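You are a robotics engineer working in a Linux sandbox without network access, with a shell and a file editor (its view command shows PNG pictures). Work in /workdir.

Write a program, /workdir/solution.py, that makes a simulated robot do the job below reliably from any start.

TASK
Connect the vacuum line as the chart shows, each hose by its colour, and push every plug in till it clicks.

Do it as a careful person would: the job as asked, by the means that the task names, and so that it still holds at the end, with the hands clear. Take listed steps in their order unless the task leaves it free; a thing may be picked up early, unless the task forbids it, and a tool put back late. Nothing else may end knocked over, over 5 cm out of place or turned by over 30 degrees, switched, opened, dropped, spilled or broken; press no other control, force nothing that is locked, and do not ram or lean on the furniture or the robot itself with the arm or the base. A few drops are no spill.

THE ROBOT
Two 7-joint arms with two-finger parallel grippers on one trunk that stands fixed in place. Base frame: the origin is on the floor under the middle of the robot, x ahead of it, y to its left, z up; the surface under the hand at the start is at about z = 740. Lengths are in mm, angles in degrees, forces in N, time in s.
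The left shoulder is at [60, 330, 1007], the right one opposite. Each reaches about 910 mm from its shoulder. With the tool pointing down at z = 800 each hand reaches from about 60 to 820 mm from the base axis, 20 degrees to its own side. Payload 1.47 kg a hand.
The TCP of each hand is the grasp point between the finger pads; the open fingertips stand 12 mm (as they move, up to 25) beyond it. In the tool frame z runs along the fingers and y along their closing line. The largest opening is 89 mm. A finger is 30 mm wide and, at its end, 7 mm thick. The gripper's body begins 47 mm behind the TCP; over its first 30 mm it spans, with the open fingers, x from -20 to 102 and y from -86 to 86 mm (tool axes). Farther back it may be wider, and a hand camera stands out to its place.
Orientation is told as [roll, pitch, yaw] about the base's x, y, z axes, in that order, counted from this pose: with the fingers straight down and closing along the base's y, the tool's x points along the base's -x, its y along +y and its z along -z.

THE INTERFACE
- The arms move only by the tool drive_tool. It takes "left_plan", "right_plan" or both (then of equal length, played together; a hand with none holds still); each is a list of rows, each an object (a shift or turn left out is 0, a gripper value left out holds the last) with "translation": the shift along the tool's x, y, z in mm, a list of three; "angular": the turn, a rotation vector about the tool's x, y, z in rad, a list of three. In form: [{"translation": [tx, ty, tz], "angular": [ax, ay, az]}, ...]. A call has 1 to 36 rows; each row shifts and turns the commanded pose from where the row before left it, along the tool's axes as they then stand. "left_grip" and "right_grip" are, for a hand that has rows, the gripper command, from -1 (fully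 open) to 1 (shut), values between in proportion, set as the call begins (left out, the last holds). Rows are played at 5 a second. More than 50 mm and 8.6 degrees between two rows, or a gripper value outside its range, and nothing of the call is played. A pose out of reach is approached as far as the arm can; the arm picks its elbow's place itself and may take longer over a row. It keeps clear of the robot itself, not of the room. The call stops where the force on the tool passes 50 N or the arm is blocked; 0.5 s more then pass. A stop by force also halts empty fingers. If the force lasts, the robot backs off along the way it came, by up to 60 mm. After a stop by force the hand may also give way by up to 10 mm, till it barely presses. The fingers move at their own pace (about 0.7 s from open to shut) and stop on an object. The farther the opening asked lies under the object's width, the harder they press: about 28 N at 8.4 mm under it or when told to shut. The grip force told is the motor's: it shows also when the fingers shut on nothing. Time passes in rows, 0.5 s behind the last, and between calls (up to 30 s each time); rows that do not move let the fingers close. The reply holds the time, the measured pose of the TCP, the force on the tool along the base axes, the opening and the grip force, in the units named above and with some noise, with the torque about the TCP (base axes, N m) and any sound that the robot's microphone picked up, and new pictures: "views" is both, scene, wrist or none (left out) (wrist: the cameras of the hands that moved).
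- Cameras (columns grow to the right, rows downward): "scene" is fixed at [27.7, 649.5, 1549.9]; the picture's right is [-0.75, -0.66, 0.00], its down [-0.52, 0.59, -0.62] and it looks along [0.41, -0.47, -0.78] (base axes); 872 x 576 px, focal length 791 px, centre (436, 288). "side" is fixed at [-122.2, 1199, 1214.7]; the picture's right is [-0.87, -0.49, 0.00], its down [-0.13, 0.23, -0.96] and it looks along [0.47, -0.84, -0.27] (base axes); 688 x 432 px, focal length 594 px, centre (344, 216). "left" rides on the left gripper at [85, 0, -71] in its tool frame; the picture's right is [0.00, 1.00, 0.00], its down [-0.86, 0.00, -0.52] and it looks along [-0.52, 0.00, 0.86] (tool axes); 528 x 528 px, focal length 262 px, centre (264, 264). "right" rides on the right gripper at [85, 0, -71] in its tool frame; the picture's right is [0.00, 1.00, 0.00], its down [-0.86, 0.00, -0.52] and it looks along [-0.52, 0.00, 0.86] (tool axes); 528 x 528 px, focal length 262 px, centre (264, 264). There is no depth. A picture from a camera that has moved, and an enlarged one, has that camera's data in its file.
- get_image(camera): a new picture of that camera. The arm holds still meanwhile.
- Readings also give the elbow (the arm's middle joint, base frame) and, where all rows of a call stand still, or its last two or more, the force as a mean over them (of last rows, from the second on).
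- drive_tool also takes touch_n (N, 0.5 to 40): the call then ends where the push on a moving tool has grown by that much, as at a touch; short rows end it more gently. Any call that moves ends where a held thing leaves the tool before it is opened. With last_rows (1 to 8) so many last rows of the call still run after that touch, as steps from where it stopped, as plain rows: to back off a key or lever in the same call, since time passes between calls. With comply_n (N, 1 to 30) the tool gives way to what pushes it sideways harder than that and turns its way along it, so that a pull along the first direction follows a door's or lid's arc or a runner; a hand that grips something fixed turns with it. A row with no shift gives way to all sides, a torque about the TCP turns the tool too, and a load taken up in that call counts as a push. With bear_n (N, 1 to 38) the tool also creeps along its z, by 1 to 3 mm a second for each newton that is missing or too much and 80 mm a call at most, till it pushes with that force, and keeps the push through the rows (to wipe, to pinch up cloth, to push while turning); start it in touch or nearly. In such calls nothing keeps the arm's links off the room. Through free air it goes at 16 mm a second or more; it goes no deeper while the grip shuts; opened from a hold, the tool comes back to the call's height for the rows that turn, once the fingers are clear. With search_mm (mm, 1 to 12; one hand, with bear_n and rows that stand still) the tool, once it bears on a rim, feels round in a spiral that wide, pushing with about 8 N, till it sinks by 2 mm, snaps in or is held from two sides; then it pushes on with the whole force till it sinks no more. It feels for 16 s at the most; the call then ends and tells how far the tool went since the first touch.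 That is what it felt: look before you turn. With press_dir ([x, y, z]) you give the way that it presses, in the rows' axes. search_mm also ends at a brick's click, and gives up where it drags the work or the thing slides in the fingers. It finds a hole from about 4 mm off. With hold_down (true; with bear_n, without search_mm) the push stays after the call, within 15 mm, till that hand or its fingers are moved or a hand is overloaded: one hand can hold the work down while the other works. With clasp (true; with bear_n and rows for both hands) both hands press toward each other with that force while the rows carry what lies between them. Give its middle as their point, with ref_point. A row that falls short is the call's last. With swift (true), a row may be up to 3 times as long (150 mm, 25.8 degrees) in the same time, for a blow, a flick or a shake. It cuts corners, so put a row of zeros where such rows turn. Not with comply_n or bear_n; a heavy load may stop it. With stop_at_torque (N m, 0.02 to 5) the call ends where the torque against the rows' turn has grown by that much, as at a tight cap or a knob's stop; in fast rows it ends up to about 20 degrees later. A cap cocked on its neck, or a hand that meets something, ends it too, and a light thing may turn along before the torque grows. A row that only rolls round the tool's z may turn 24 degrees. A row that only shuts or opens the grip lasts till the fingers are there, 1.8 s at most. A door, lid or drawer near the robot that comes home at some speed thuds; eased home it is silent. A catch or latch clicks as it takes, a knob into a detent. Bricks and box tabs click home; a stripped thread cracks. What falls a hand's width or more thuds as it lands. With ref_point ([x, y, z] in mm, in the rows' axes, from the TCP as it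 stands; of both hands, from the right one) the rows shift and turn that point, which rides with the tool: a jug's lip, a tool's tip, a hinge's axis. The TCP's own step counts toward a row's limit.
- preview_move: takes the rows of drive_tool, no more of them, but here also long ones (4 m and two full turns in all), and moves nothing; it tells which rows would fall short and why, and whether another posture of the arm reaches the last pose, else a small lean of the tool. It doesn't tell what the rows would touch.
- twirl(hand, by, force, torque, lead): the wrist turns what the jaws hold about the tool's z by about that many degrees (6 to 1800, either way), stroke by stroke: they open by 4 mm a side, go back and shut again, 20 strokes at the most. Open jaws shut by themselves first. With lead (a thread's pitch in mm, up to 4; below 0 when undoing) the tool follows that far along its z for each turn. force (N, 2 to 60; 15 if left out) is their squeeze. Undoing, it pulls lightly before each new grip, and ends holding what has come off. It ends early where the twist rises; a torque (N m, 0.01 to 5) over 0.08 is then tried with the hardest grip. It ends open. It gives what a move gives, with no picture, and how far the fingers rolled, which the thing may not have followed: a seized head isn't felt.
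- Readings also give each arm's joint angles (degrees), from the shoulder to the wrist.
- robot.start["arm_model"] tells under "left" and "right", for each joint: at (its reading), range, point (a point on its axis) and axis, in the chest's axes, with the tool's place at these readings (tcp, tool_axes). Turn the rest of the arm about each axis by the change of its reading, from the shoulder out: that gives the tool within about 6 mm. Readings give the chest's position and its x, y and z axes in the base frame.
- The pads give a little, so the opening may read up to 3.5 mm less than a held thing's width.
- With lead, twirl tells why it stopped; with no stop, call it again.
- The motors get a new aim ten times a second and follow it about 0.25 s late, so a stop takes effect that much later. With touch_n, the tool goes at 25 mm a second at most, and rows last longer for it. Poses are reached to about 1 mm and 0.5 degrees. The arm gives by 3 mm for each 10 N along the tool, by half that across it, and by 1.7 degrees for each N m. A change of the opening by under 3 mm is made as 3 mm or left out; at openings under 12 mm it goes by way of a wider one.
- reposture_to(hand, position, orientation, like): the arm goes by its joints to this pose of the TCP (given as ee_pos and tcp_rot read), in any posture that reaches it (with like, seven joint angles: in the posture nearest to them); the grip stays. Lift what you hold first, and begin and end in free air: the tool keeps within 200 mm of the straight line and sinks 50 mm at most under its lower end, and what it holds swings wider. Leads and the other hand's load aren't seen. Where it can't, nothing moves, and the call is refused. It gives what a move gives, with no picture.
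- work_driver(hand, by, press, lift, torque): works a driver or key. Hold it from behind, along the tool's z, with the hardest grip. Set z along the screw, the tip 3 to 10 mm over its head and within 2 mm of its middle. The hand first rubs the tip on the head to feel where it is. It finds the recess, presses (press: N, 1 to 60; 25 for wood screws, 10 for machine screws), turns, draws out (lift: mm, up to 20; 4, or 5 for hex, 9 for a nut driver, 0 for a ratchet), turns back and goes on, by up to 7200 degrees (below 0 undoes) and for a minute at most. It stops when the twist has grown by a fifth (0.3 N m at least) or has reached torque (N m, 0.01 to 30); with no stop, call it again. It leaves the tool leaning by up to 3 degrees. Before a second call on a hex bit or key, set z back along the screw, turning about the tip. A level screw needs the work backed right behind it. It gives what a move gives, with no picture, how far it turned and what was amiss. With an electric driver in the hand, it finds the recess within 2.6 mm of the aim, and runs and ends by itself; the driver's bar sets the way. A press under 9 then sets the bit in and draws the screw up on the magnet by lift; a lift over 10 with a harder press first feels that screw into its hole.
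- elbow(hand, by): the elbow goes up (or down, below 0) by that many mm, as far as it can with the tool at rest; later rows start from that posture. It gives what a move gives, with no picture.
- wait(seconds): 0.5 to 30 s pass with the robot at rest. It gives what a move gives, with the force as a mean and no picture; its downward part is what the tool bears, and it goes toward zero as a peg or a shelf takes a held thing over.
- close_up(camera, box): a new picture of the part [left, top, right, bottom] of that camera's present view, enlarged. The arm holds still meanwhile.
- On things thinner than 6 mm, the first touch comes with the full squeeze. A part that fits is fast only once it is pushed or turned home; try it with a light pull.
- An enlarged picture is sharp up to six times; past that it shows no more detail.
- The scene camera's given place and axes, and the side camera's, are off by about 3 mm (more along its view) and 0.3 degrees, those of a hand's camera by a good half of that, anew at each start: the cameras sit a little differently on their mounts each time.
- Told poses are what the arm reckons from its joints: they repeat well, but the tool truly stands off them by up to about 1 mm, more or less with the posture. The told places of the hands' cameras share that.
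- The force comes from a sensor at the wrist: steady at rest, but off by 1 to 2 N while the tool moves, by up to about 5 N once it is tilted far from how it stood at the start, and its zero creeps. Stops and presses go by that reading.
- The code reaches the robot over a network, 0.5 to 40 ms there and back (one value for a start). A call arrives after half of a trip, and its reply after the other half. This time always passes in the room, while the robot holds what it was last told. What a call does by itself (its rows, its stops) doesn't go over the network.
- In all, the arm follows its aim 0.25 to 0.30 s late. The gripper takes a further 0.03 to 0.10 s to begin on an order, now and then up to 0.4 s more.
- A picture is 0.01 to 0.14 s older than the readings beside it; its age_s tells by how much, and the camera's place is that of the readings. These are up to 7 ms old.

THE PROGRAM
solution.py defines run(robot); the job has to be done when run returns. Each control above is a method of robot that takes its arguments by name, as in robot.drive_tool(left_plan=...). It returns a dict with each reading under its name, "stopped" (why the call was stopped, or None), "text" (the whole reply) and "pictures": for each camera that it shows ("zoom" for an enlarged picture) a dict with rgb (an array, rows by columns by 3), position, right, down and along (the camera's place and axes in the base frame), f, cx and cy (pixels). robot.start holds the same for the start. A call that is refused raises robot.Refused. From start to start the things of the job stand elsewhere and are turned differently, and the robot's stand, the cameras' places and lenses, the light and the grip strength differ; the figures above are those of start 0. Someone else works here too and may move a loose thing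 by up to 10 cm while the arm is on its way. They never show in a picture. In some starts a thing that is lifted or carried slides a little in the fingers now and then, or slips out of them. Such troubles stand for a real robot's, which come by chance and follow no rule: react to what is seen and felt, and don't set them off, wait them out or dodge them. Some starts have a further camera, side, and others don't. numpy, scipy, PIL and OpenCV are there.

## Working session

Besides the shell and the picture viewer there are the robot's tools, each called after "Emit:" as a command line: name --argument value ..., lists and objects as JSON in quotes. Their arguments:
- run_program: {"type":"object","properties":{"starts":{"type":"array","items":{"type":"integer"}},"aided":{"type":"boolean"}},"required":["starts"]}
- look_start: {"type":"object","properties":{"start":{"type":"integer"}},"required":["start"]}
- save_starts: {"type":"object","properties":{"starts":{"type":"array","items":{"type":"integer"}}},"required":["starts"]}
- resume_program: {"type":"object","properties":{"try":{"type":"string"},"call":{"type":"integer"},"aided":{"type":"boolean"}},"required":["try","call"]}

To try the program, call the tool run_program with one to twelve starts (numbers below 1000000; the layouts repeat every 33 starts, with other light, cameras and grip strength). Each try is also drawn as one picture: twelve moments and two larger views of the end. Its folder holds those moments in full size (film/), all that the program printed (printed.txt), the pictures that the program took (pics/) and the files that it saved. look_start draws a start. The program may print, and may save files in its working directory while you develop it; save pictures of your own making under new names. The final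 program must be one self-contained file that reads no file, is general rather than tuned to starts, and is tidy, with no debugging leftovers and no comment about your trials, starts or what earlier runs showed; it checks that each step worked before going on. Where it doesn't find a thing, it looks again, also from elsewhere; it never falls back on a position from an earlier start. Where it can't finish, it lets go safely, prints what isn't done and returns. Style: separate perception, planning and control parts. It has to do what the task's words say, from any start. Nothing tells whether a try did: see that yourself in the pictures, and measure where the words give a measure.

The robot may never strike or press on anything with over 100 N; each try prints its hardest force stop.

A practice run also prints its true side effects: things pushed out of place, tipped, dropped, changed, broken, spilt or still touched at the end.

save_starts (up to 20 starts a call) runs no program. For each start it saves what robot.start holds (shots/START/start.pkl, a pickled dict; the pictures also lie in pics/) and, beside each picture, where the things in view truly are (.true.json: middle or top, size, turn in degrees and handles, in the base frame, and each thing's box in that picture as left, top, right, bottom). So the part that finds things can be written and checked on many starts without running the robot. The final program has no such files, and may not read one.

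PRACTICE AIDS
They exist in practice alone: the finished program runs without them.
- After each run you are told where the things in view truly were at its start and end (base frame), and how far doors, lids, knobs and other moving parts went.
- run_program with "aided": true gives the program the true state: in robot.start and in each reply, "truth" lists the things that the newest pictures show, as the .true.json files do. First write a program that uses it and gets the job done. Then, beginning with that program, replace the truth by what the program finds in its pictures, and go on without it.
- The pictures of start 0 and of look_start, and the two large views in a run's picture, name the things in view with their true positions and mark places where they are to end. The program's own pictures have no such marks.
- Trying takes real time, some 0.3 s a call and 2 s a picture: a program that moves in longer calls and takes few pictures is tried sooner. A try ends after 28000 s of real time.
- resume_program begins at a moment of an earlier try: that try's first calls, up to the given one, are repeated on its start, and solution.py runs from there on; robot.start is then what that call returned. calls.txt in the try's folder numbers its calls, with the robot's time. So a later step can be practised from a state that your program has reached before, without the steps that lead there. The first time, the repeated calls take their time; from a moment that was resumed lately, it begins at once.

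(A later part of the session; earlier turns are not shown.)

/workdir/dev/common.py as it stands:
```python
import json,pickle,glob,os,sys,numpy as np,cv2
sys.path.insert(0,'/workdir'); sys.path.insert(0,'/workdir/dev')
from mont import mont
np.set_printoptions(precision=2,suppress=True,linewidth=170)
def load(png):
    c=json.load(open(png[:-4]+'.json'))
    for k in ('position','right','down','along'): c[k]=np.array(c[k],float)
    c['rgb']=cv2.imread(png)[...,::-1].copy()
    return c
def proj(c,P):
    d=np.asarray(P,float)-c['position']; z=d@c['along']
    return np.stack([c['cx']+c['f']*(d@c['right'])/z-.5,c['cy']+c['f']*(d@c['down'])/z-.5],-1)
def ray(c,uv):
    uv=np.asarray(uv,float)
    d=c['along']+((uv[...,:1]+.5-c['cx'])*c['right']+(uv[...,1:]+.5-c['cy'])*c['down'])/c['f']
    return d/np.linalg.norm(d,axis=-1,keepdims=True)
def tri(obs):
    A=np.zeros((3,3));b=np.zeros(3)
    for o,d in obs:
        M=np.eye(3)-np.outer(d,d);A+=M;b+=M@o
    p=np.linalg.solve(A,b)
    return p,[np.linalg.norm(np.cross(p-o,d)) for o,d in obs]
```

Emit:
run_program --starts '[461023,813035,372717,534618,429580,751496,200067,725561,562641,945871,549939,268681]'

```text
start 461023: the program ran to its end; ended at 590 s after 370 calls; force stops 0; side effects: none; picture: runs/049_start461023/film.png
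truly, at the start (base frame, mm): black hose middle [361.0, 300.0, 744.0]; black hose plug middle [477.0, 241.0, 748.0], turned -142.0 degrees; black hose plug middle [402.0, 180.0, 749.0], turned -134.0 degrees; white hose middle [391.0, 140.0, 743.0]; white hose plug middle [512.0, 194.0, 748.0], turned -93.0 degrees; white hose plug middle [508.0, 77.0, 748.0], turned -93.0 degrees; red hose middle [371.0, -19.0, 745.0]; red hose plug middle [495.0, 24.0, 748.0], turned -98.0 degrees; red hose plug middle [483.0, -90.0, 748.0], turned -97.0 degrees; green hose middle [368.0, -62.0, 743.0]; green hose plug middle [496.0, -25.0, 748.0], turned -99.0 degrees; green hose plug middle [476.0, -139.0, 748.0], turned -100.0 degrees; blue hose middle [340.0, -208.0, 743.0]; blue hose plug middle [469.0, -237.0, 748.0], turned -129.0 degrees; blue hose plug middle [397.0, -328.0, 748.0], turned -129.0 degrees
truly, at the end (base frame, mm): black hose middle [479.0, 299.0, 761.0]; black hose plug middle [604.0, 335.0, 779.0], turned -99.0 degrees; black hose plug middle [587.0, 224.0, 779.0], turned -97.0 degrees; white hose middle [454.0, 91.0, 767.0]; white hose plug middle [580.0, 178.0, 779.0], turned -98.0 degrees; white hose plug middle [548.0, -32.0, 779.0], turned -99.0 degrees; red hose middle [439.0, -6.0, 762.0]; red hose plug middle [565.0, 78.0, 779.0], turned -98.0 degrees; red hose plug middle [534.0, -123.0, 779.0], turned -99.0 degrees; green hose middle [416.0, -161.0, 760.0]; green hose plug middle [541.0, -77.0, 779.0], turned -99.0 degrees; green hose plug middle [510.0, -278.0, 779.0], turned -99.0 degrees; blue hose middle [405.0, -272.0, 761.0]; blue hose plug middle [527.0, -168.0, 779.0], turned -99.0 degrees; blue hose plug middle [490.0, -406.0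, 779.0], turned -99.0 degrees

start 813035: the program ran to its end; ended at 560 s after 364 calls; force stops 0; side effects: none; picture: runs/049_start813035/film.png
truly, at the start (base frame, mm): black hose middle [495.0, 360.0, 738.0]; black hose plug middle [624.0, 390.0, 743.0], turned -103.0 degrees; black hose plug middle [598.0, 276.0, 743.0], turned -103.0 degrees; white hose middle [417.0, 155.0, 738.0]; white hose plug middle [545.0, 191.0, 743.0], turned -100.0 degrees; white hose plug middle [524.0, 77.0, 743.0], turned -100.0 degrees; red hose middle [481.0, 79.0, 740.0]; red hose plug middle [612.0, 89.0, 743.0], turned -112.0 degrees; red hose plug middle [571.0, -19.0, 743.0], turned -112.0 degrees; green hose middle [400.0, -152.0, 738.0]; green hose plug middle [532.0, -139.0, 743.0], turned -110.0 degrees; green hose plug middle [492.0, -248.0, 743.0], turned -110.0 degrees; blue hose middle [403.0, -306.0, 738.0]; blue hose plug middle [534.0, -325.0, 743.0], turned -124.0 degrees; blue hose plug middle [469.0, -421.0, 743.0], turned -124.0 degrees
truly, at the end (base frame, mm): black hose middle [552.0, 284.0, 756.0]; black hose plug middle [674.0, 329.0, 774.0], turned -95.0 degrees; black hose plug middle [663.0, 217.0, 775.0], turned -95.0 degrees; white hose middle [541.0, 75.0, 755.0]; white hose plug middle [659.0, 171.0, 774.0], turned -95.0 degrees; white hose plug middle [640.0, -41.0, 774.0], turned -95.0 degrees; red hose middle [529.0, -21.0, 758.0]; red hose plug middle [650.0, 70.0, 774.0], turned -95.0 degrees; red hose plug middle [631.0, -132.0, 774.0], turned -96.0 degrees; green hose middle [516.0, -177.0, 754.0]; green hose plug middle [635.0, -87.0, 774.0], turned -95.0 degrees; green hose plug middle [617.0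, -288.0, 774.0], turned -96.0 degrees; blue hose middle [510.0, -288.0, 760.0]; blue hose plug middle [627.0, -178.0, 774.0], turned -95.0 degrees; blue hose plug middle [605.0, -418.0, 774.0], turned -96.0 degrees

start 372717: the program ran to its end; ended at 562 s after 342 calls; force stops 0; side effects: none; picture: runs/049_start372717/film.png
truly, at the start (base frame, mm): black hose middle [450.0, 104.0, 741.0]; black hose plug middle [515.0, 219.0, 745.0], turned -55.0 degrees; black hose plug middle [581.0, 124.0, 745.0], turned -55.0 degrees; white hose middle [504.0, -38.0, 743.0]; white hose plug middle [602.0, 50.0, 745.0], turned -74.0 degrees; white hose plug middle [635.0, -61.0, 745.0], turned -75.0 degrees; red hose middle [508.0, -103.0, 741.0]; red hose plug middle [593.0, -2.0, 745.0], turned -64.0 degrees; red hose plug middle [640.0, -108.0, 745.0], turned -66.0 degrees; green hose middle [547.0, -227.0, 741.0]; green hose plug middle [650.0, -150.0, 745.0], turned -79.0 degrees; green hose plug middle [674.0, -241.0, 745.0], turned -70.0 degrees; blue hose middle [582.0, -374.0, 741.0]; blue hose plug middle [690.0, -324.0, 745.0], turned -96.0 degrees; blue hose plug middle [711.0, -422.0, 745.0], turned -89.0 degrees
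truly, at the end (base frame, mm): black hose middle [505.0, 259.0, 758.0]; black hose plug middle [605.0, 340.0, 777.0], turned -76.0 degrees; black hose plug middle [632.0, 231.0, 777.0], turned -76.0 degrees; white hose middle [561.0, 57.0, 761.0]; white hose plug middle [643.0, 187.0, 777.0], turned -76.0 degrees; white hose plug middle [693.0, -20.0, 777.0], turned -76.0 degrees; red hose middle [584.0, -37.0, 757.0]; red hose plug middle [667.0, 88.0, 777.0], turned -76.0 degrees; red hose plug middle [715.0, -109.0, 777.0], turned -77.0 degrees; green hose middle [621.0, -190.0, 759.0]; green hose plug middle [704.0, -65.0, 777.0], turned -76.0 degrees; green hose plug middle [753.0, -262.0, 777.0], turned -77.0 degrees; blue hose middle [652.0, -296.0, 762.0]; blue hose plug middle [726.0, -154.0, 777.0], turned -76.0 degrees; blue hose plug middle [783.0, -388.0, 777.0], turned -77.0 degrees

start 534618: the program ran to its end; ended at 540 s after 337 calls; force stops 0; side effects: none; picture: runs/049_start534618/film.png
truly, at the start (base frame, mm): black hose middle [428.0, 271.0, 752.0]; black hose plug middle [564.0, 285.0, 756.0], turned -108.0 degrees; black hose plug middle [516.0, 178.0, 756.0], turned -109.0 degrees; white hose middle [349.0, 196.0, 754.0]; white hose plug middle [475.0, 239.0, 757.0], turned -96.0 degrees; white hose plug middle [461.0, 128.0, 756.0], turned -95.0 degrees; red hose middle [368.0, -110.0, 752.0]; red hose plug middle [460.0, -20.0, 756.0], turned -72.0 degrees; red hose plug middle [503.0, -125.0, 756.0], turned -73.0 degrees; green hose middle [398.0, -154.0, 754.0]; green hose plug middle [512.0, -82.0, 756.0], turned -82.0 degrees; green hose plug middle [520.0, -196.0, 756.0], turned -81.0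 degrees; blue hose middle [360.0, -332.0, 752.0]; blue hose plug middle [474.0, -273.0, 756.0], turned -88.0 degrees; blue hose plug middle [483.0, -358.0, 756.0], turned -76.0 degrees
truly, at the end (base frame, mm): black hose middle [509.0, 318.0, 770.0]; black hose plug middle [627.0, 387.0, 788.0], turned -95.0 degrees; black hose plug middle [617.0, 276.0, 788.0], turned -95.0 degrees; white hose middle [500.0, 156.0, 774.0]; white hose plug middle [612.0, 230.0, 788.0], turned -96.0 degrees; white hose plug middle [591.0, 18.0, 788.0], turned -96.0 degrees; red hose middle [481.0, 39.0, 772.0]; red hose plug middle [602.0, 128.0, 788.0], turned -95.0 degrees; red hose plug middle [582.0, -73.0, 788.0], turned -96.0 degrees; green hose middle [466.0, -118.0, 771.0]; green hose plug middle [587.0, -28.0, 788.0], turned -95.0 degrees; green hose plug middle [567.0, -229.0, 788.0], turned -96.0 degrees; blue hose middle [460.0, -229.0, 775.0]; blue hose plug middle [578.0, -119.0, 788.0], turned -95.0 degrees; blue hose plug middle [554.0, -359.0, 788.0], turned -96.0 degrees

start 429580: the program ran to its end; ended at 574 s after 359 calls; force stops 0; side effects: none; picture: runs/049_start429580/film.png
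truly, at the start (base frame, mm): black hose middle [500.0, 325.0, 750.0]; black hose plug middle [580.0, 431.0, 754.0], turned -63.0 degrees; black hose plug middle [633.0, 328.0, 754.0], turned -63.0 degrees; white hose middle [572.0, 83.0, 750.0]; white hose plug middle [681.0, 152.0, 754.0], turned -81.0 degrees; white hose plug middle [699.0, 38.0, 754.0], turned -81.0 degrees; red hose middle [638.0, -122.0, 750.0]; red hose plug middle [718.0, -17.0, 754.0], turned -64.0 degrees; red hose plug middle [770.0, -120.0, 754.0], turned -63.0 degrees; green hose middle [533.0, -73.0, 752.0]; green hose plug middle [623.0, 18.0, 754.0], turned -75.0 degrees; green hose plug middle [673.0, -105.0, 755.0], turned -82.0 degrees; blue hose middle [630.0, -294.0, 750.0]; blue hose plug middle [760.0, -266.0, 754.0], turned -104.0 degrees; blue hose plug middle [732.0, -378.0, 754.0], turned -104.0 degrees
truly, at the end (base frame, mm): black hose middle [622.0, 351.0, 767.0]; black hose plug middle [731.0, 420.0, 786.0], turned -83.0 degrees; black hose plug middle [745.0, 309.0, 786.0], turned -83.0 degrees; white hose middle [653.0, 148.0, 766.0]; white hose plug middle [750.0, 263.0, 785.0], turned -83.0 degrees; white hose plug middle [775.0, 52.0, 786.0], turned -83.0 degrees; red hose middle [663.0, 48.0, 770.0]; red hose plug middle [762.0, 162.0, 786.0], turned -83.0 degrees; red hose plug middle [786.0, -40.0, 786.0], turned -84.0 degrees; green hose middle [685.0, -113.0, 767.0]; green hose plug middle [781.0, 6.0, 786.0], turned -83.0 degrees; green hose plug middle [805.0, -196.0, 786.0], turned -83.0 degrees; blue hose middle [702.0, -218.0, 767.0]; blue hose plug middle [792.0, -86.0, 786.0], turned -83.0 degrees; blue hose plug middle [820.0, -325.0, 786.0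], turned -84.0 degrees

start 751496: the program ran to its end; ended at 567 s after 356 calls; force stops 0; side effects: none; picture: runs/049_start751496/film.png
truly, at the start (base frame, mm): black hose middle [255.0, 421.0, 752.0]; black hose plug middle [375.0, 476.0, 756.0], turned -91.0 degrees; black hose plug middle [372.0, 360.0, 756.0], turned -91.0 degrees; white hose middle [275.0, 239.0, 752.0]; white hose plug middle [395.0, 294.0, 756.0], turned -91.0 degrees; white hose plug middle [392.0, 178.0, 756.0], turned -91.0 degrees; red hose middle [344.0, 17.0, 752.0]; red hose plug middle [476.0, 25.0, 756.0], turned -113.0 degrees; red hose plug middle [432.0, -82.0, 756.0], turned -113.0 degrees; green hose middle [295.0, -128.0, 752.0]; green hose plug middle [383.0, -30.0, 756.0], turned -67.0 degrees; green hose plug middle [428.0, -135.0, 756.0], turned -69.0 degrees; blue hose middle [255.0, -147.0, 754.0]; blue hose plug middle [377.0, -113.0, 756.0], turned -99.0 degrees; blue hose plug middle [371.0, -187.0, 756.0], turned -82.0 degrees
truly, at the end (base frame, mm): black hose middle [392.0, 397.0, 769.0]; black hose plug middle [508.0, 457.0, 788.0], turned -89.0 degrees; black hose plug middle [510.0, 345.0, 788.0], turned -88.0 degrees; white hose middle [405.0, 190.0, 768.0]; white hose plug middle [512.0, 299.0, 788.0], turned -88.0 degrees; white hose plug middle [517.0, 86.0, 788.0], turned -89.0 degrees; red hose middle [406.0, 93.0, 768.0]; red hose plug middle [514.0, 197.0, 788.0], turned -88.0 degrees; red hose plug middle [520.0, -6.0, 788.0], turned -89.0 degrees; green hose middle [410.0, -64.0, 769.0]; green hose plug middle [518.0, 40.0, 788.0], turned -88.0 degrees; green hose plug middle [524.0, -163.0, 788.0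], turned -89.0 degrees; blue hose middle [418.0, -175.0, 774.0]; blue hose plug middle [521.0, -52.0, 788.0], turned -88.0 degrees; blue hose plug middle [527.0, -292.0, 788.0], turned -89.0 degrees

start 200067: the program ran to its end; ended at 587 s after 362 calls; force stops 0; side effects: none; picture: runs/049_start200067/film.png
truly, at the start (base frame, mm): black hose middle [488.0, 374.0, 744.0]; black hose plug middle [597.0, 450.0, 748.0], turned -81.0 degrees; black hose plug middle [615.0, 335.0, 748.0], turned -81.0 degrees; white hose middle [418.0, 175.0, 745.0]; white hose plug middle [516.0, 260.0, 748.0], turned -74.0 degrees; white hose plug middle [548.0, 158.0, 749.0], turned -73.0 degrees; red hose middle [511.0, 81.0, 746.0]; red hose plug middle [642.0, 92.0, 748.0], turned -109.0 degrees; red hose plug middle [605.0, -7.0, 748.0], turned -107.0 degrees; green hose middle [474.0, 13.0, 744.0]; green hose plug middle [602.0, 48.0, 748.0], turned -102.0 degrees; green hose plug middle [581.0, -67.0, 748.0], turned -101.0 degrees; blue hose middle [406.0, -297.0, 744.0]; blue hose plug middle [525.0, -240.0, 748.0], turned -90.0 degrees; blue hose plug middle [525.0, -356.0, 748.0], turned -90.0 degrees
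truly, at the end (base frame, mm): black hose middle [600.0, 375.0, 761.0]; black hose plug middle [723.0, 416.0, 780.0], turned -97.0 degrees; black hose plug middle [709.0, 305.0, 780.0], turned -97.0 degrees; white hose middle [581.0, 167.0, 764.0]; white hose plug middle [704.0, 259.0, 780.0], turned -97.0 degrees; white hose plug middle [678.0, 48.0, 780.0], turned -97.0 degrees; red hose middle [569.0, 70.0, 762.0]; red hose plug middle [691.0, 158.0, 780.0], turned -97.0 degrees; red hose plug middle [667.0, -43.0, 780.0], turned -97.0 degrees; green hose middle [550.0, -85.0, 760.0]; green hose plug middle [672.0, 2.0, 780.0], turned -97.0 degrees; green hose plug middle [648.0, -199.0, 780.0], turned -97.0 degrees; blue hose middle [541.0, -196.0, 765.0]; blue hose plug middle [661.0, -89.0, 780.0], turned -97.0 degrees; blue hose plug middle [632.0, -328.0, 780.0], turned -97.0 degrees

start 725561: the program ran to its end; ended at 536 s after 330 calls; force stops 0; side effects: none; picture: runs/049_start725561/film.png
truly, at the start (base frame, mm): black hose middle [477.0, 167.0, 752.0]; black hose plug middle [556.0, 273.0, 757.0], turned -63.0 degrees; black hose plug middle [610.0, 170.0, 757.0], turned -63.0 degrees; white hose middle [565.0, -14.0, 752.0]; white hose plug middle [616.0, 109.0, 757.0], turned -48.0 degrees; white hose plug middle [691.0, 23.0, 757.0], turned -49.0 degrees; red hose middle [613.0, 1.0, 754.0]; red hose plug middle [722.0, 73.0, 757.0], turned -81.0 degrees; red hose plug middle [739.0, -32.0, 757.0], turned -80.0 degrees; green hose middle [611.0, -153.0, 752.0]; green hose plug middle [726.0, -86.0, 757.0], turned -86.0 degrees; green hose plug middle [734.0, -202.0, 757.0], turned -86.0 degrees; blue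 hose middle [583.0, -331.0, 752.0]; blue hose plug middle [691.0, -255.0, 757.0], turned -81.0 degrees; blue hose plug middle [710.0, -369.0, 757.0], turned -81.0 degrees
truly, at the end (base frame, mm): black hose middle [603.0, 336.0, 770.0]; black hose plug middle [710.0, 409.0, 788.0], turned -81.0 degrees; black hose plug middle [728.0, 298.0, 788.0], turned -81.0 degrees; white hose middle [645.0, 130.0, 768.0]; white hose plug middle [735.0, 253.0, 788.0], turned -80.0 degrees; white hose plug middle [770.0, 43.0, 788.0], turned -81.0 degrees; red hose middle [659.0, 34.0, 770.0]; red hose plug middle [752.0, 152.0, 788.0], turned -80.0 degrees; red hose plug middle [785.0, -48.0, 788.0], turned -81.0 degrees; green hose middle [683.0, -120.0, 771.0]; green hose plug middle [777.0, -3.0, 788.0], turned -80.0 degrees; green hose plug middle [810.0, -203.0, 788.0], turned -81.0 degrees; blue hose middle [707.0, -229.0, 774.0]; blue hose plug middle [792.0, -93.0, 788.0], turned -81.0 degrees; blue hose plug middle [831.0, -331.0, 788.0], turned -81.0 degrees

start 562641: the program ran to its end; ended at 553 s after 343 calls; force stops 0; side effects: none; picture: runs/049_start562641/film.png
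truly, at the start (base frame, mm): black hose middle [238.0, 253.0, 746.0]; black hose plug middle [346.0, 330.0, 752.0], turned -81.0 degrees; black hose plug middle [365.0, 215.0, 752.0], turned -81.0 degrees; white hose middle [330.0, -46.0, 750.0]; white hose plug middle [408.0, 58.0, 752.0], turned -64.0 degrees; white hose plug middle [469.0, -53.0, 752.0], turned -70.0 degrees; red hose middle [312.0, -58.0, 747.0]; red hose plug middle [436.0, -9.0, 752.0], turned -92.0 degrees; red hose plug middle [427.0, -119.0, 752.0], turned -92.0 degrees; green hose middle [349.0, -232.0, 747.0]; green hose plug middle [466.0, -170.0, 752.0], turned -88.0 degrees; green hose plug middle [470.0, -286.0, 752.0], turned -88.0 degrees; blue hose middle [421.0, -461.0, 747.0]; blue hose plug middle [532.0, -388.0, 752.0], turned -83.0 degrees; blue hose plug middle [547.0, -503.0, 752.0], turned -83.0 degrees
truly, at the end (base frame, mm): black hose middle [413.0, 261.0, 765.0]; black hose plug middle [527.0, 322.0, 783.0], turned -87.0 degrees; black hose plug middle [533.0, 210.0, 783.0], turned -87.0 degrees; white hose middle [430.0, 52.0, 767.0]; white hose plug middle [535.0, 164.0, 783.0], turned -87.0 degrees; white hose plug middle [545.0, -48.0, 783.0], turned -88.0 degrees; red hose middle [434.0, -44.0, 765.0]; red hose plug middle [540.0, 62.0, 783.0], turned -87.0 degrees; red hose plug middle [550.0, -141.0, 783.0], turned -87.0 degrees; green hose middle [442.0, -202.0, 763.0]; green hose plug middle [548.0, -95.0, 783.0], turned -87.0 degrees; green hose plug middle [558.0, -297.0, 783.0], turned -87.0 degrees; blue hose middle [452.0, -312.0, 769.0]; blue hose plug middle [552.0, -187.0, 783.0], turned -87.0 degrees; blue hose plug middle [564.0, -427.0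, 783.0], turned -87.0 degrees

start 945871: the program ran to its end; ended at 523 s after 337 calls; force stops 0; side effects: none; picture: runs/049_start945871/film.png
truly, at the start (base frame, mm): black hose middle [350.0, 193.0, 753.0]; black hose plug middle [453.0, 275.0, 757.0], turned -77.0 degrees; black hose plug middle [479.0, 162.0, 757.0], turned -77.0 degrees; white hose middle [362.0, 44.0, 753.0]; white hose plug middle [480.0, 104.0, 757.0], turned -89.0 degrees; white hose plug middle [483.0, -12.0, 757.0], turned -89.0 degrees; red hose middle [275.0, -177.0, 755.0]; red hose plug middle [404.0, -152.0, 757.0], turned -105.0 degrees; red hose plug middle [374.0, -269.0, 758.0], turned -109.0 degrees; green hose middle [347.0, -270.0, 753.0]; green hose plug middle [469.0, -218.0, 757.0], turned -93.0 degrees; green hose plug middle [463.0, -334.0, 757.0], turned -93.0 degrees; blue hose middle [332.0, -417.0, 753.0]; blue hose plug middle [460.0, -380.0, 757.0], turned -100.0 degrees; blue hose plug middle [440.0, -494.0, 757.0], turned -100.0 degrees; hose chart middle [782.0, -83.0, 881.0], turned -105.0 degrees
truly, at the end (base frame, mm): black hose middle [416.0, 188.0, 770.0]; black hose plug middle [536.0, 238.0, 789.0], turned -93.0 degrees; black hose plug middle [530.0, 126.0, 788.0], turned -93.0 degrees; white hose middle [413.0, -21.0, 769.0]; white hose plug middle [528.0, 80.0, 788.0], turned -92.0 degrees; white hose plug middle [518.0, -132.0, 789.0], turned -93.0 degrees; red hose middle [407.0, -117.0, 773.0]; red hose plug middle [523.0, -21.0, 789.0], turned -93.0 degrees; red hose plug middle [513.0, -224.0, 789.0], turned -93.0 degrees; green hose middle [400.0, -274.0, 769.0]; green hose plug middle [515.0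, -178.0, 789.0], turned -93.0 degrees; green hose plug middle [505.0, -381.0, 788.0], turned -93.0 degrees; blue hose middle [399.0, -385.0, 774.0]; blue hose plug middle [511.0, -270.0, 789.0], turned -93.0 degrees; blue hose plug middle [499.0, -511.0, 789.0], turned -93.0 degrees

start 549939: the program ran to its end; ended at 578 s after 347 calls; force stops 0; side effects: none; picture: runs/049_start549939/film.png
truly, at the start (base frame, mm): black hose middle [450.0, 252.0, 746.0]; black hose plug middle [574.0, 295.0, 749.0], turned -97.0 degrees; black hose plug middle [562.0, 177.0, 750.0], turned -100.0 degrees; white hose middle [552.0, 200.0, 745.0]; white hose plug middle [679.0, 238.0, 749.0], turned -100.0 degrees; white hose plug middle [660.0, 123.0, 749.0], turned -100.0 degrees; red hose middle [449.0, -139.0, 747.0]; red hose plug middle [556.0, -48.0, 750.0], turned -73.0 degrees; red hose plug middle [576.0, -188.0, 749.0], turned -85.0 degrees; green hose middle [466.0, -11.0, 745.0]; green hose plug middle [596.0, -18.0, 749.0], turned -119.0 degrees; green hose plug middle [542.0, -124.0, 749.0], turned -122.0 degrees; blue hose middle [383.0, -229.0, 747.0]; blue hose plug middle [503.0, -174.0, 749.0], turned -90.0 degrees; blue hose plug middle [502.0, -282.0, 749.0], turned -88.0 degrees
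truly, at the end (base frame, mm): black hose middle [615.0, 312.0, 761.0]; black hose plug middle [738.0, 354.0, 780.0], turned -97.0 degrees; black hose plug middle [726.0, 242.0, 780.0], turned -97.0 degrees; white hose middle [600.0, 103.0, 761.0]; white hose plug middle [720.0, 196.0, 781.0], turned -96.0 degrees; white hose plug middle [696.0, -15.0, 780.0], turned -97.0 degrees; red hose middle [587.0, 8.0, 762.0]; red hose plug middle [709.0, 95.0, 780.0], turned -96.0 degrees; red hose plug middle [686.0, -106.0, 781.0], turned -97.0 degrees; green hose middle [569.0, -149.0, 765.0]; green hose plug middle [691.0, -61.0, 781.0], turned -96.0 degrees; green hose plug middle [668.0, -262.0, 781.0], turned -97.0 degrees; blue hose middle [563.0, -260.0, 762.0]; blue hose plug middle [681.0, -152.0, 781.0], turned -96.0 degrees; blue hose plug middle [654.0, -392.0, 781.0], turned -97.0 degrees

start 268681: the program ran to its end; ended at 545 s after 351 calls; force stops 0; side effects: none; picture: runs/049_start268681/film.png
truly, at the start (base frame, mm): black hose middle [398.0, 123.0, 759.0]; black hose plug middle [479.0, 226.0, 756.0], turned -65.0 degrees; black hose plug middle [535.0, 115.0, 756.0], turned -70.0 degrees; white hose middle [330.0, 115.0, 751.0]; white hose plug middle [446.0, 181.0, 756.0], turned -86.0 degrees; white hose plug middle [452.0, 67.0, 756.0], turned -85.0 degrees; red hose middle [354.0, -33.0, 751.0]; red hose plug middle [474.0, 24.0, 756.0], turned -91.0 degrees; red hose plug middle [473.0, -93.0, 756.0], turned -91.0 degrees; green hose middle [340.0, -167.0, 754.0]; green hose plug middle [469.0, -122.0, 756.0], turned -94.0 degrees; green hose plug middle [449.0, -236.0, 756.0], turned -95.0 degrees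; blue hose middle [390.0, -185.0, 751.0]; blue hose plug middle [521.0, -208.0, 756.0], turned -124.0 degrees; blue hose plug middle [453.0, -301.0, 756.0], turned -127.0 degrees
truly, at the end (base frame, mm): black hose middle [488.0, 280.0, 769.0]; black hose plug middle [608.0, 327.0, 787.0], turned -94.0 degrees; black hose plug middle [601.0, 215.0, 787.0], turned -94.0 degrees; white hose middle [481.0, 71.0, 772.0]; white hose plug middle [598.0, 169.0, 787.0], turned -93.0 degrees; white hose plug middle [584.0, -43.0, 787.0], turned -94.0 degrees; red hose middle [474.0, -26.0, 767.0]; red hose plug middle [591.0, 68.0, 787.0], turned -93.0 degrees; red hose plug middle [578.0, -135.0, 787.0], turned -94.0 degrees; green hose middle [463.0, -182.0, 771.0]; green hose plug middle [581.0, -89.0, 787.0], turned -94.0 degrees; green hose plug middle [567.0, -291.0, 787.0], turned -94.0 degrees; blue hose middle [462.0, -293.0, 768.0]; blue hose plug middle [575.0, -181.0, 787.0], turned -94.0 degrees; blue hose plug middle [559.0, -421.0, 787.0], turned -94.0 degrees
```

```bash
cd /workdir; cat runs/049_*/printed.txt | head -5
```

```text
(no output)
```

Emit:
run_program --starts '[396095,225849,58507,41546]'

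```text
start 396095: the program ran to its end; ended at 573 s after 354 calls; force stops 0; side effects: none; picture: runs/050_start396095/film.png
truly, at the start (base frame, mm): black hose middle [383.0, 150.0, 745.0]; black hose plug middle [515.0, 137.0, 747.0], turned -122.0 degrees; black hose plug middle [455.0, 37.0, 748.0], turned -121.0 degrees; white hose middle [385.0, 30.0, 743.0]; white hose plug middle [503.0, 89.0, 747.0], turned -90.0 degrees; white hose plug middle [505.0, -28.0, 747.0], turned -89.0 degrees; red hose middle [391.0, -152.0, 745.0]; red hose plug middle [502.0, -79.0, 747.0], turned -82.0 degrees; red hose plug middle [516.0, -189.0, 748.0], turned -80.0 degrees; green hose middle [378.0, -261.0, 745.0]; green hose plug middle [508.0, -256.0, 747.0], turned -115.0 degrees; green hose plug middle [466.0, -363.0, 747.0], turned -114.0 degrees; blue hose middle [313.0, -398.0, 743.0]; blue hose plug middle [444.0, -418.0, 747.0], turned -125.0 degrees; blue hose plug middle [377.0, -513.0, 747.0], turned -125.0 degrees
truly, at the end (base frame, mm): black hose middle [482.0, 186.0, 760.0]; black hose plug middle [605.0, 229.0, 779.0], turned -96.0 degrees; black hose plug middle [593.0, 117.0, 779.0], turned -96.0 degrees; white hose middle [466.0, -22.0, 763.0]; white hose plug middle [588.0, 71.0, 779.0], turned -96.0 degrees; white hose plug middle [565.0, -140.0, 779.0], turned -97.0 degrees; red hose middle [456.0, -119.0, 759.0]; red hose plug middle [577.0, -30.0, 779.0], turned -96.0 degrees; red hose plug middle [554.0, -232.0, 779.0], turned -96.0 degrees; green hose middle [437.0, -275.0, 763.0]; green hose plug middle [559.0, -186.0, 779.0], turned -96.0 degrees; green hose plug middle [537.0, -388.0, 779.0],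 turned -96.0 degrees; blue hose middle [432.0, -385.0, 761.0]; blue hose plug middle [549.0, -277.0, 779.0], turned -96.0 degrees; blue hose plug middle [523.0, -517.0, 779.0], turned -97.0 degrees

start 225849: the program ran to its end; ended at 539 s after 330 calls; force stops 0; side effects: none; picture: runs/050_start225849/film.png
truly, at the start (base frame, mm): black hose middle [489.0, 283.0, 748.0]; black hose plug middle [560.0, 400.0, 751.0], turned -56.0 degrees; black hose plug middle [616.0, 299.0, 751.0], turned -54.0 degrees; white hose middle [552.0, 188.0, 748.0]; white hose plug middle [674.0, 236.0, 751.0], turned -95.0 degrees; white hose plug middle [666.0, 121.0, 751.0], turned -94.0 degrees; red hose middle [568.0, 6.0, 746.0]; red hose plug middle [686.0, 65.0, 751.0], turned -89.0 degrees; red hose plug middle [687.0, -52.0, 751.0], turned -89.0 degrees; green hose middle [578.0, -141.0, 749.0]; green hose plug middle [622.0, -13.0, 751.0], turned -42.0 degrees; green hose plug middle [705.0, -102.0, 751.0], turned -48.0 degrees; blue hose middle [538.0, -238.0, 744.0]; blue hose plug middle [630.0, -141.0, 751.0], turned -69.0 degrees; blue hose plug middle [670.0, -255.0, 751.0], turned -71.0 degrees
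truly, at the end (base frame, mm): black hose middle [615.0, 297.0, 765.0]; black hose plug middle [702.0, 405.0, 782.0], turned -76.0 degrees; black hose plug middle [727.0, 296.0, 782.0], turned -77.0 degrees; white hose middle [654.0, 141.0, 768.0]; white hose plug middle [737.0, 251.0, 782.0], turned -77.0 degrees; white hose plug middle [785.0, 43.0, 782.0], turned -77.0 degrees; red hose middle [674.0, 28.0, 767.0]; red hose plug middle [760.0, 151.0, 782.0], turned -77.0 degrees; red hose plug middle [806.0, -46.0, 782.0], turned -77.0 degrees; green hose middle [709.0, -125.0, 766.0]; green hose plug middle [795.0, -2.0, 782.0], turned -77.0 degrees; green hose plug middle [841.0, -199.0, 782.0], turned -77.0 degrees; blue hose middle [740.0, -232.0, 768.0]; blue hose plug middle [816.0, -91.0, 782.0], turned -77.0 degrees; blue hose plug middle [870.0, -326.0, 782.0], turned -78.0 degrees

start 58507: the program ran to its end; ended at 536 s after 347 calls; force stops 0; side effects: none; picture: runs/050_start58507/film.png
truly, at the start (base frame, mm): black hose middle [522.0, 258.0, 742.0]; black hose plug middle [596.0, 369.0, 746.0], turned -60.0 degrees; black hose plug middle [654.0, 269.0, 746.0], turned -60.0 degrees; white hose middle [394.0, 80.0, 741.0]; white hose plug middle [524.0, 105.0, 746.0], turned -105.0 degrees; white hose plug middle [493.0, -8.0, 747.0], turned -105.0 degrees; red hose middle [518.0, 24.0, 742.0]; red hose plug middle [631.0, 92.0, 746.0], turned -85.0 degrees; red hose plug middle [641.0, -24.0, 746.0], turned -85.0 degrees; green hose middle [476.0, -117.0, 742.0]; green hose plug middle [608.0, -127.0, 746.0], turned -121.0 degrees; green hose plug middle [549.0, -227.0, 746.0], turned -120.0 degrees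; blue hose middle [538.0, -362.0, 742.0]; blue hose plug middle [666.0, -326.0, 746.0], turned -100.0 degrees; blue hose plug middle [646.0, -440.0, 746.0], turned -100.0 degrees
truly, at the end (base frame, mm): black hose middle [559.0, 308.0, 759.0]; black hose plug middle [674.0, 368.0, 778.0], turned -88.0 degrees; black hose plug middle [678.0, 257.0, 778.0], turned -88.0 degrees; white hose middle [574.0, 100.0, 762.0]; white hose plug middle [680.0, 211.0, 778.0], turned -87.0 degrees; white hose plug middle [689.0, -2.0, 778.0], turned -88.0 degrees; red hose middle [578.0, 4.0, 758.0]; red hose plug middle [684.0, 109.0, 778.0], turned -87.0 degrees; red hose plug middle [692.0, -94.0, 778.0], turned -88.0 degrees; green hose middle [584.0, -154.0, 760.0]; green hose plug middle [691.0, -48.0, 778.0], turned -87.0 degrees; green hose plug middle [699.0, -251.0, 778.0], turned -88.0 degrees; blue hose middle [593.0, -265.0, 764.0]; blue hose plug middle [694.0, -140.0, 778.0], turned -87.0 degrees; blue hose plug middle [704.0, -381.0, 778.0], turned -88.0 degrees

start 41546: the program ran to its end; ended at 554 s after 350 calls; force stops 0; side effects: none; picture: runs/050_start41546/film.png
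truly, at the start (base frame, mm): black hose middle [299.0, 235.0, 743.0]; black hose plug middle [426.0, 271.0, 749.0], turned -100.0 degrees; black hose plug middle [406.0, 157.0, 749.0], turned -100.0 degrees; white hose middle [360.0, 33.0, 746.0]; white hose plug middle [476.0, 76.0, 749.0], turned -97.0 degrees; white hose plug middle [483.0, -4.0, 749.0], turned -82.0 degrees; red hose middle [419.0, 9.0, 744.0]; red hose plug middle [555.0, 17.0, 749.0], turned -113.0 degrees; red hose plug middle [502.0, -91.0, 749.0], turned -111.0 degrees; green hose middle [371.0, -246.0, 747.0]; green hose plug middle [459.0, -148.0, 749.0], turned -68.0 degrees; green hose plug middle [505.0, -258.0, 749.0], turned -72.0 degrees; blue hose middle [455.0, -336.0, 744.0]; blue hose plug middle [587.0, -339.0, 749.0], turned -118.0 degrees; blue hose plug middle [534.0, -442.0, 749.0], turned -117.0 degrees
truly, at the end (base frame, mm): black hose middle [479.0, 283.0, 761.0]; black hose plug middle [597.0, 339.0, 780.0], turned -90.0 degrees; black hose plug middle [597.0, 227.0, 780.0], turned -90.0 degrees; white hose middle [487.0, 74.0, 764.0]; white hose plug middle [597.0, 181.0, 780.0], turned -89.0 degrees; white hose plug middle [598.0, -32.0, 780.0], turned -90.0 degrees; red hose middle [487.0, -23.0, 762.0]; red hose plug middle [597.0, 79.0, 780.0], turned -90.0 degrees; red hose plug middle [598.0, -124.0, 780.0], turned -90.0 degrees; green hose middle [487.0, -182.0, 760.0]; green hose plug middle [598.0, -78.0, 780.0], turned -89.0 degrees; green hose plug middle [598.0, -281.0, 780.0], turned -90.0 degrees; blue hose middle [492.0, -291.0, 765.0]; blue hose plug middle [598.0, -171.0, 780.0], turned -89.0 degrees; blue hose plug middle [599.0, -411.0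, 780.0], turned -91.0 degrees
```

```bash
cd /workdir; md5sum solution.py dev/solution_v4.py; grep -nE "open\(|pickle|truth|print\(|imwrite|\.save|start [0-9]|runs/" solution.py; cat runs/04[789]_*/printed.txt runs/050_*/printed.txt | wc -c; sed -n 30,34p runs/050_start41546/calls.txt | cut -c1-200; cat runs/04[789]_*/calls.txt runs/050_*/calls.txt | grep -ciE "thud|left the tool|pop"; cat dev/cs.py | cut -c1-200 | head -14
```

```text
114f4e95cb79d080220e4a24e475f33c  solution.py
114f4e95cb79d080220e4a24e475f33c  dev/solution_v4.py
1719:        print(f"Not done: {reason}. Sockets, counted from the left, with no plug home: {', '.join(missing)}.")
0
30 30.1 s get_image
31 35.7 s reposture_to
32 35.7 s close_up
33 37.3 s drive_tool
34 42.0 s drive_tool
0
import sys,glob,os
sys.path.insert(0,'/workdir/dev')
from common import *
r=sys.argv[1]; d=f'/workdir/runs/{r}/'
L=[l.split() for l in open(d+'calls.txt')]
if len(sys.argv)==2:
    s=""
    for l in L:
        c={"get_image":"I","close_up":"z","reposture_to":"R","drive_tool":"."}.get(l[3],"?")
        if c=="I" and not s.endswith("I"): s+=f"\n{l[0]}:"
        s+=c
    print(r,s)
else:
    pc=[int(l[0]) for l in L if l[3] in('get_image','close_up')]
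```

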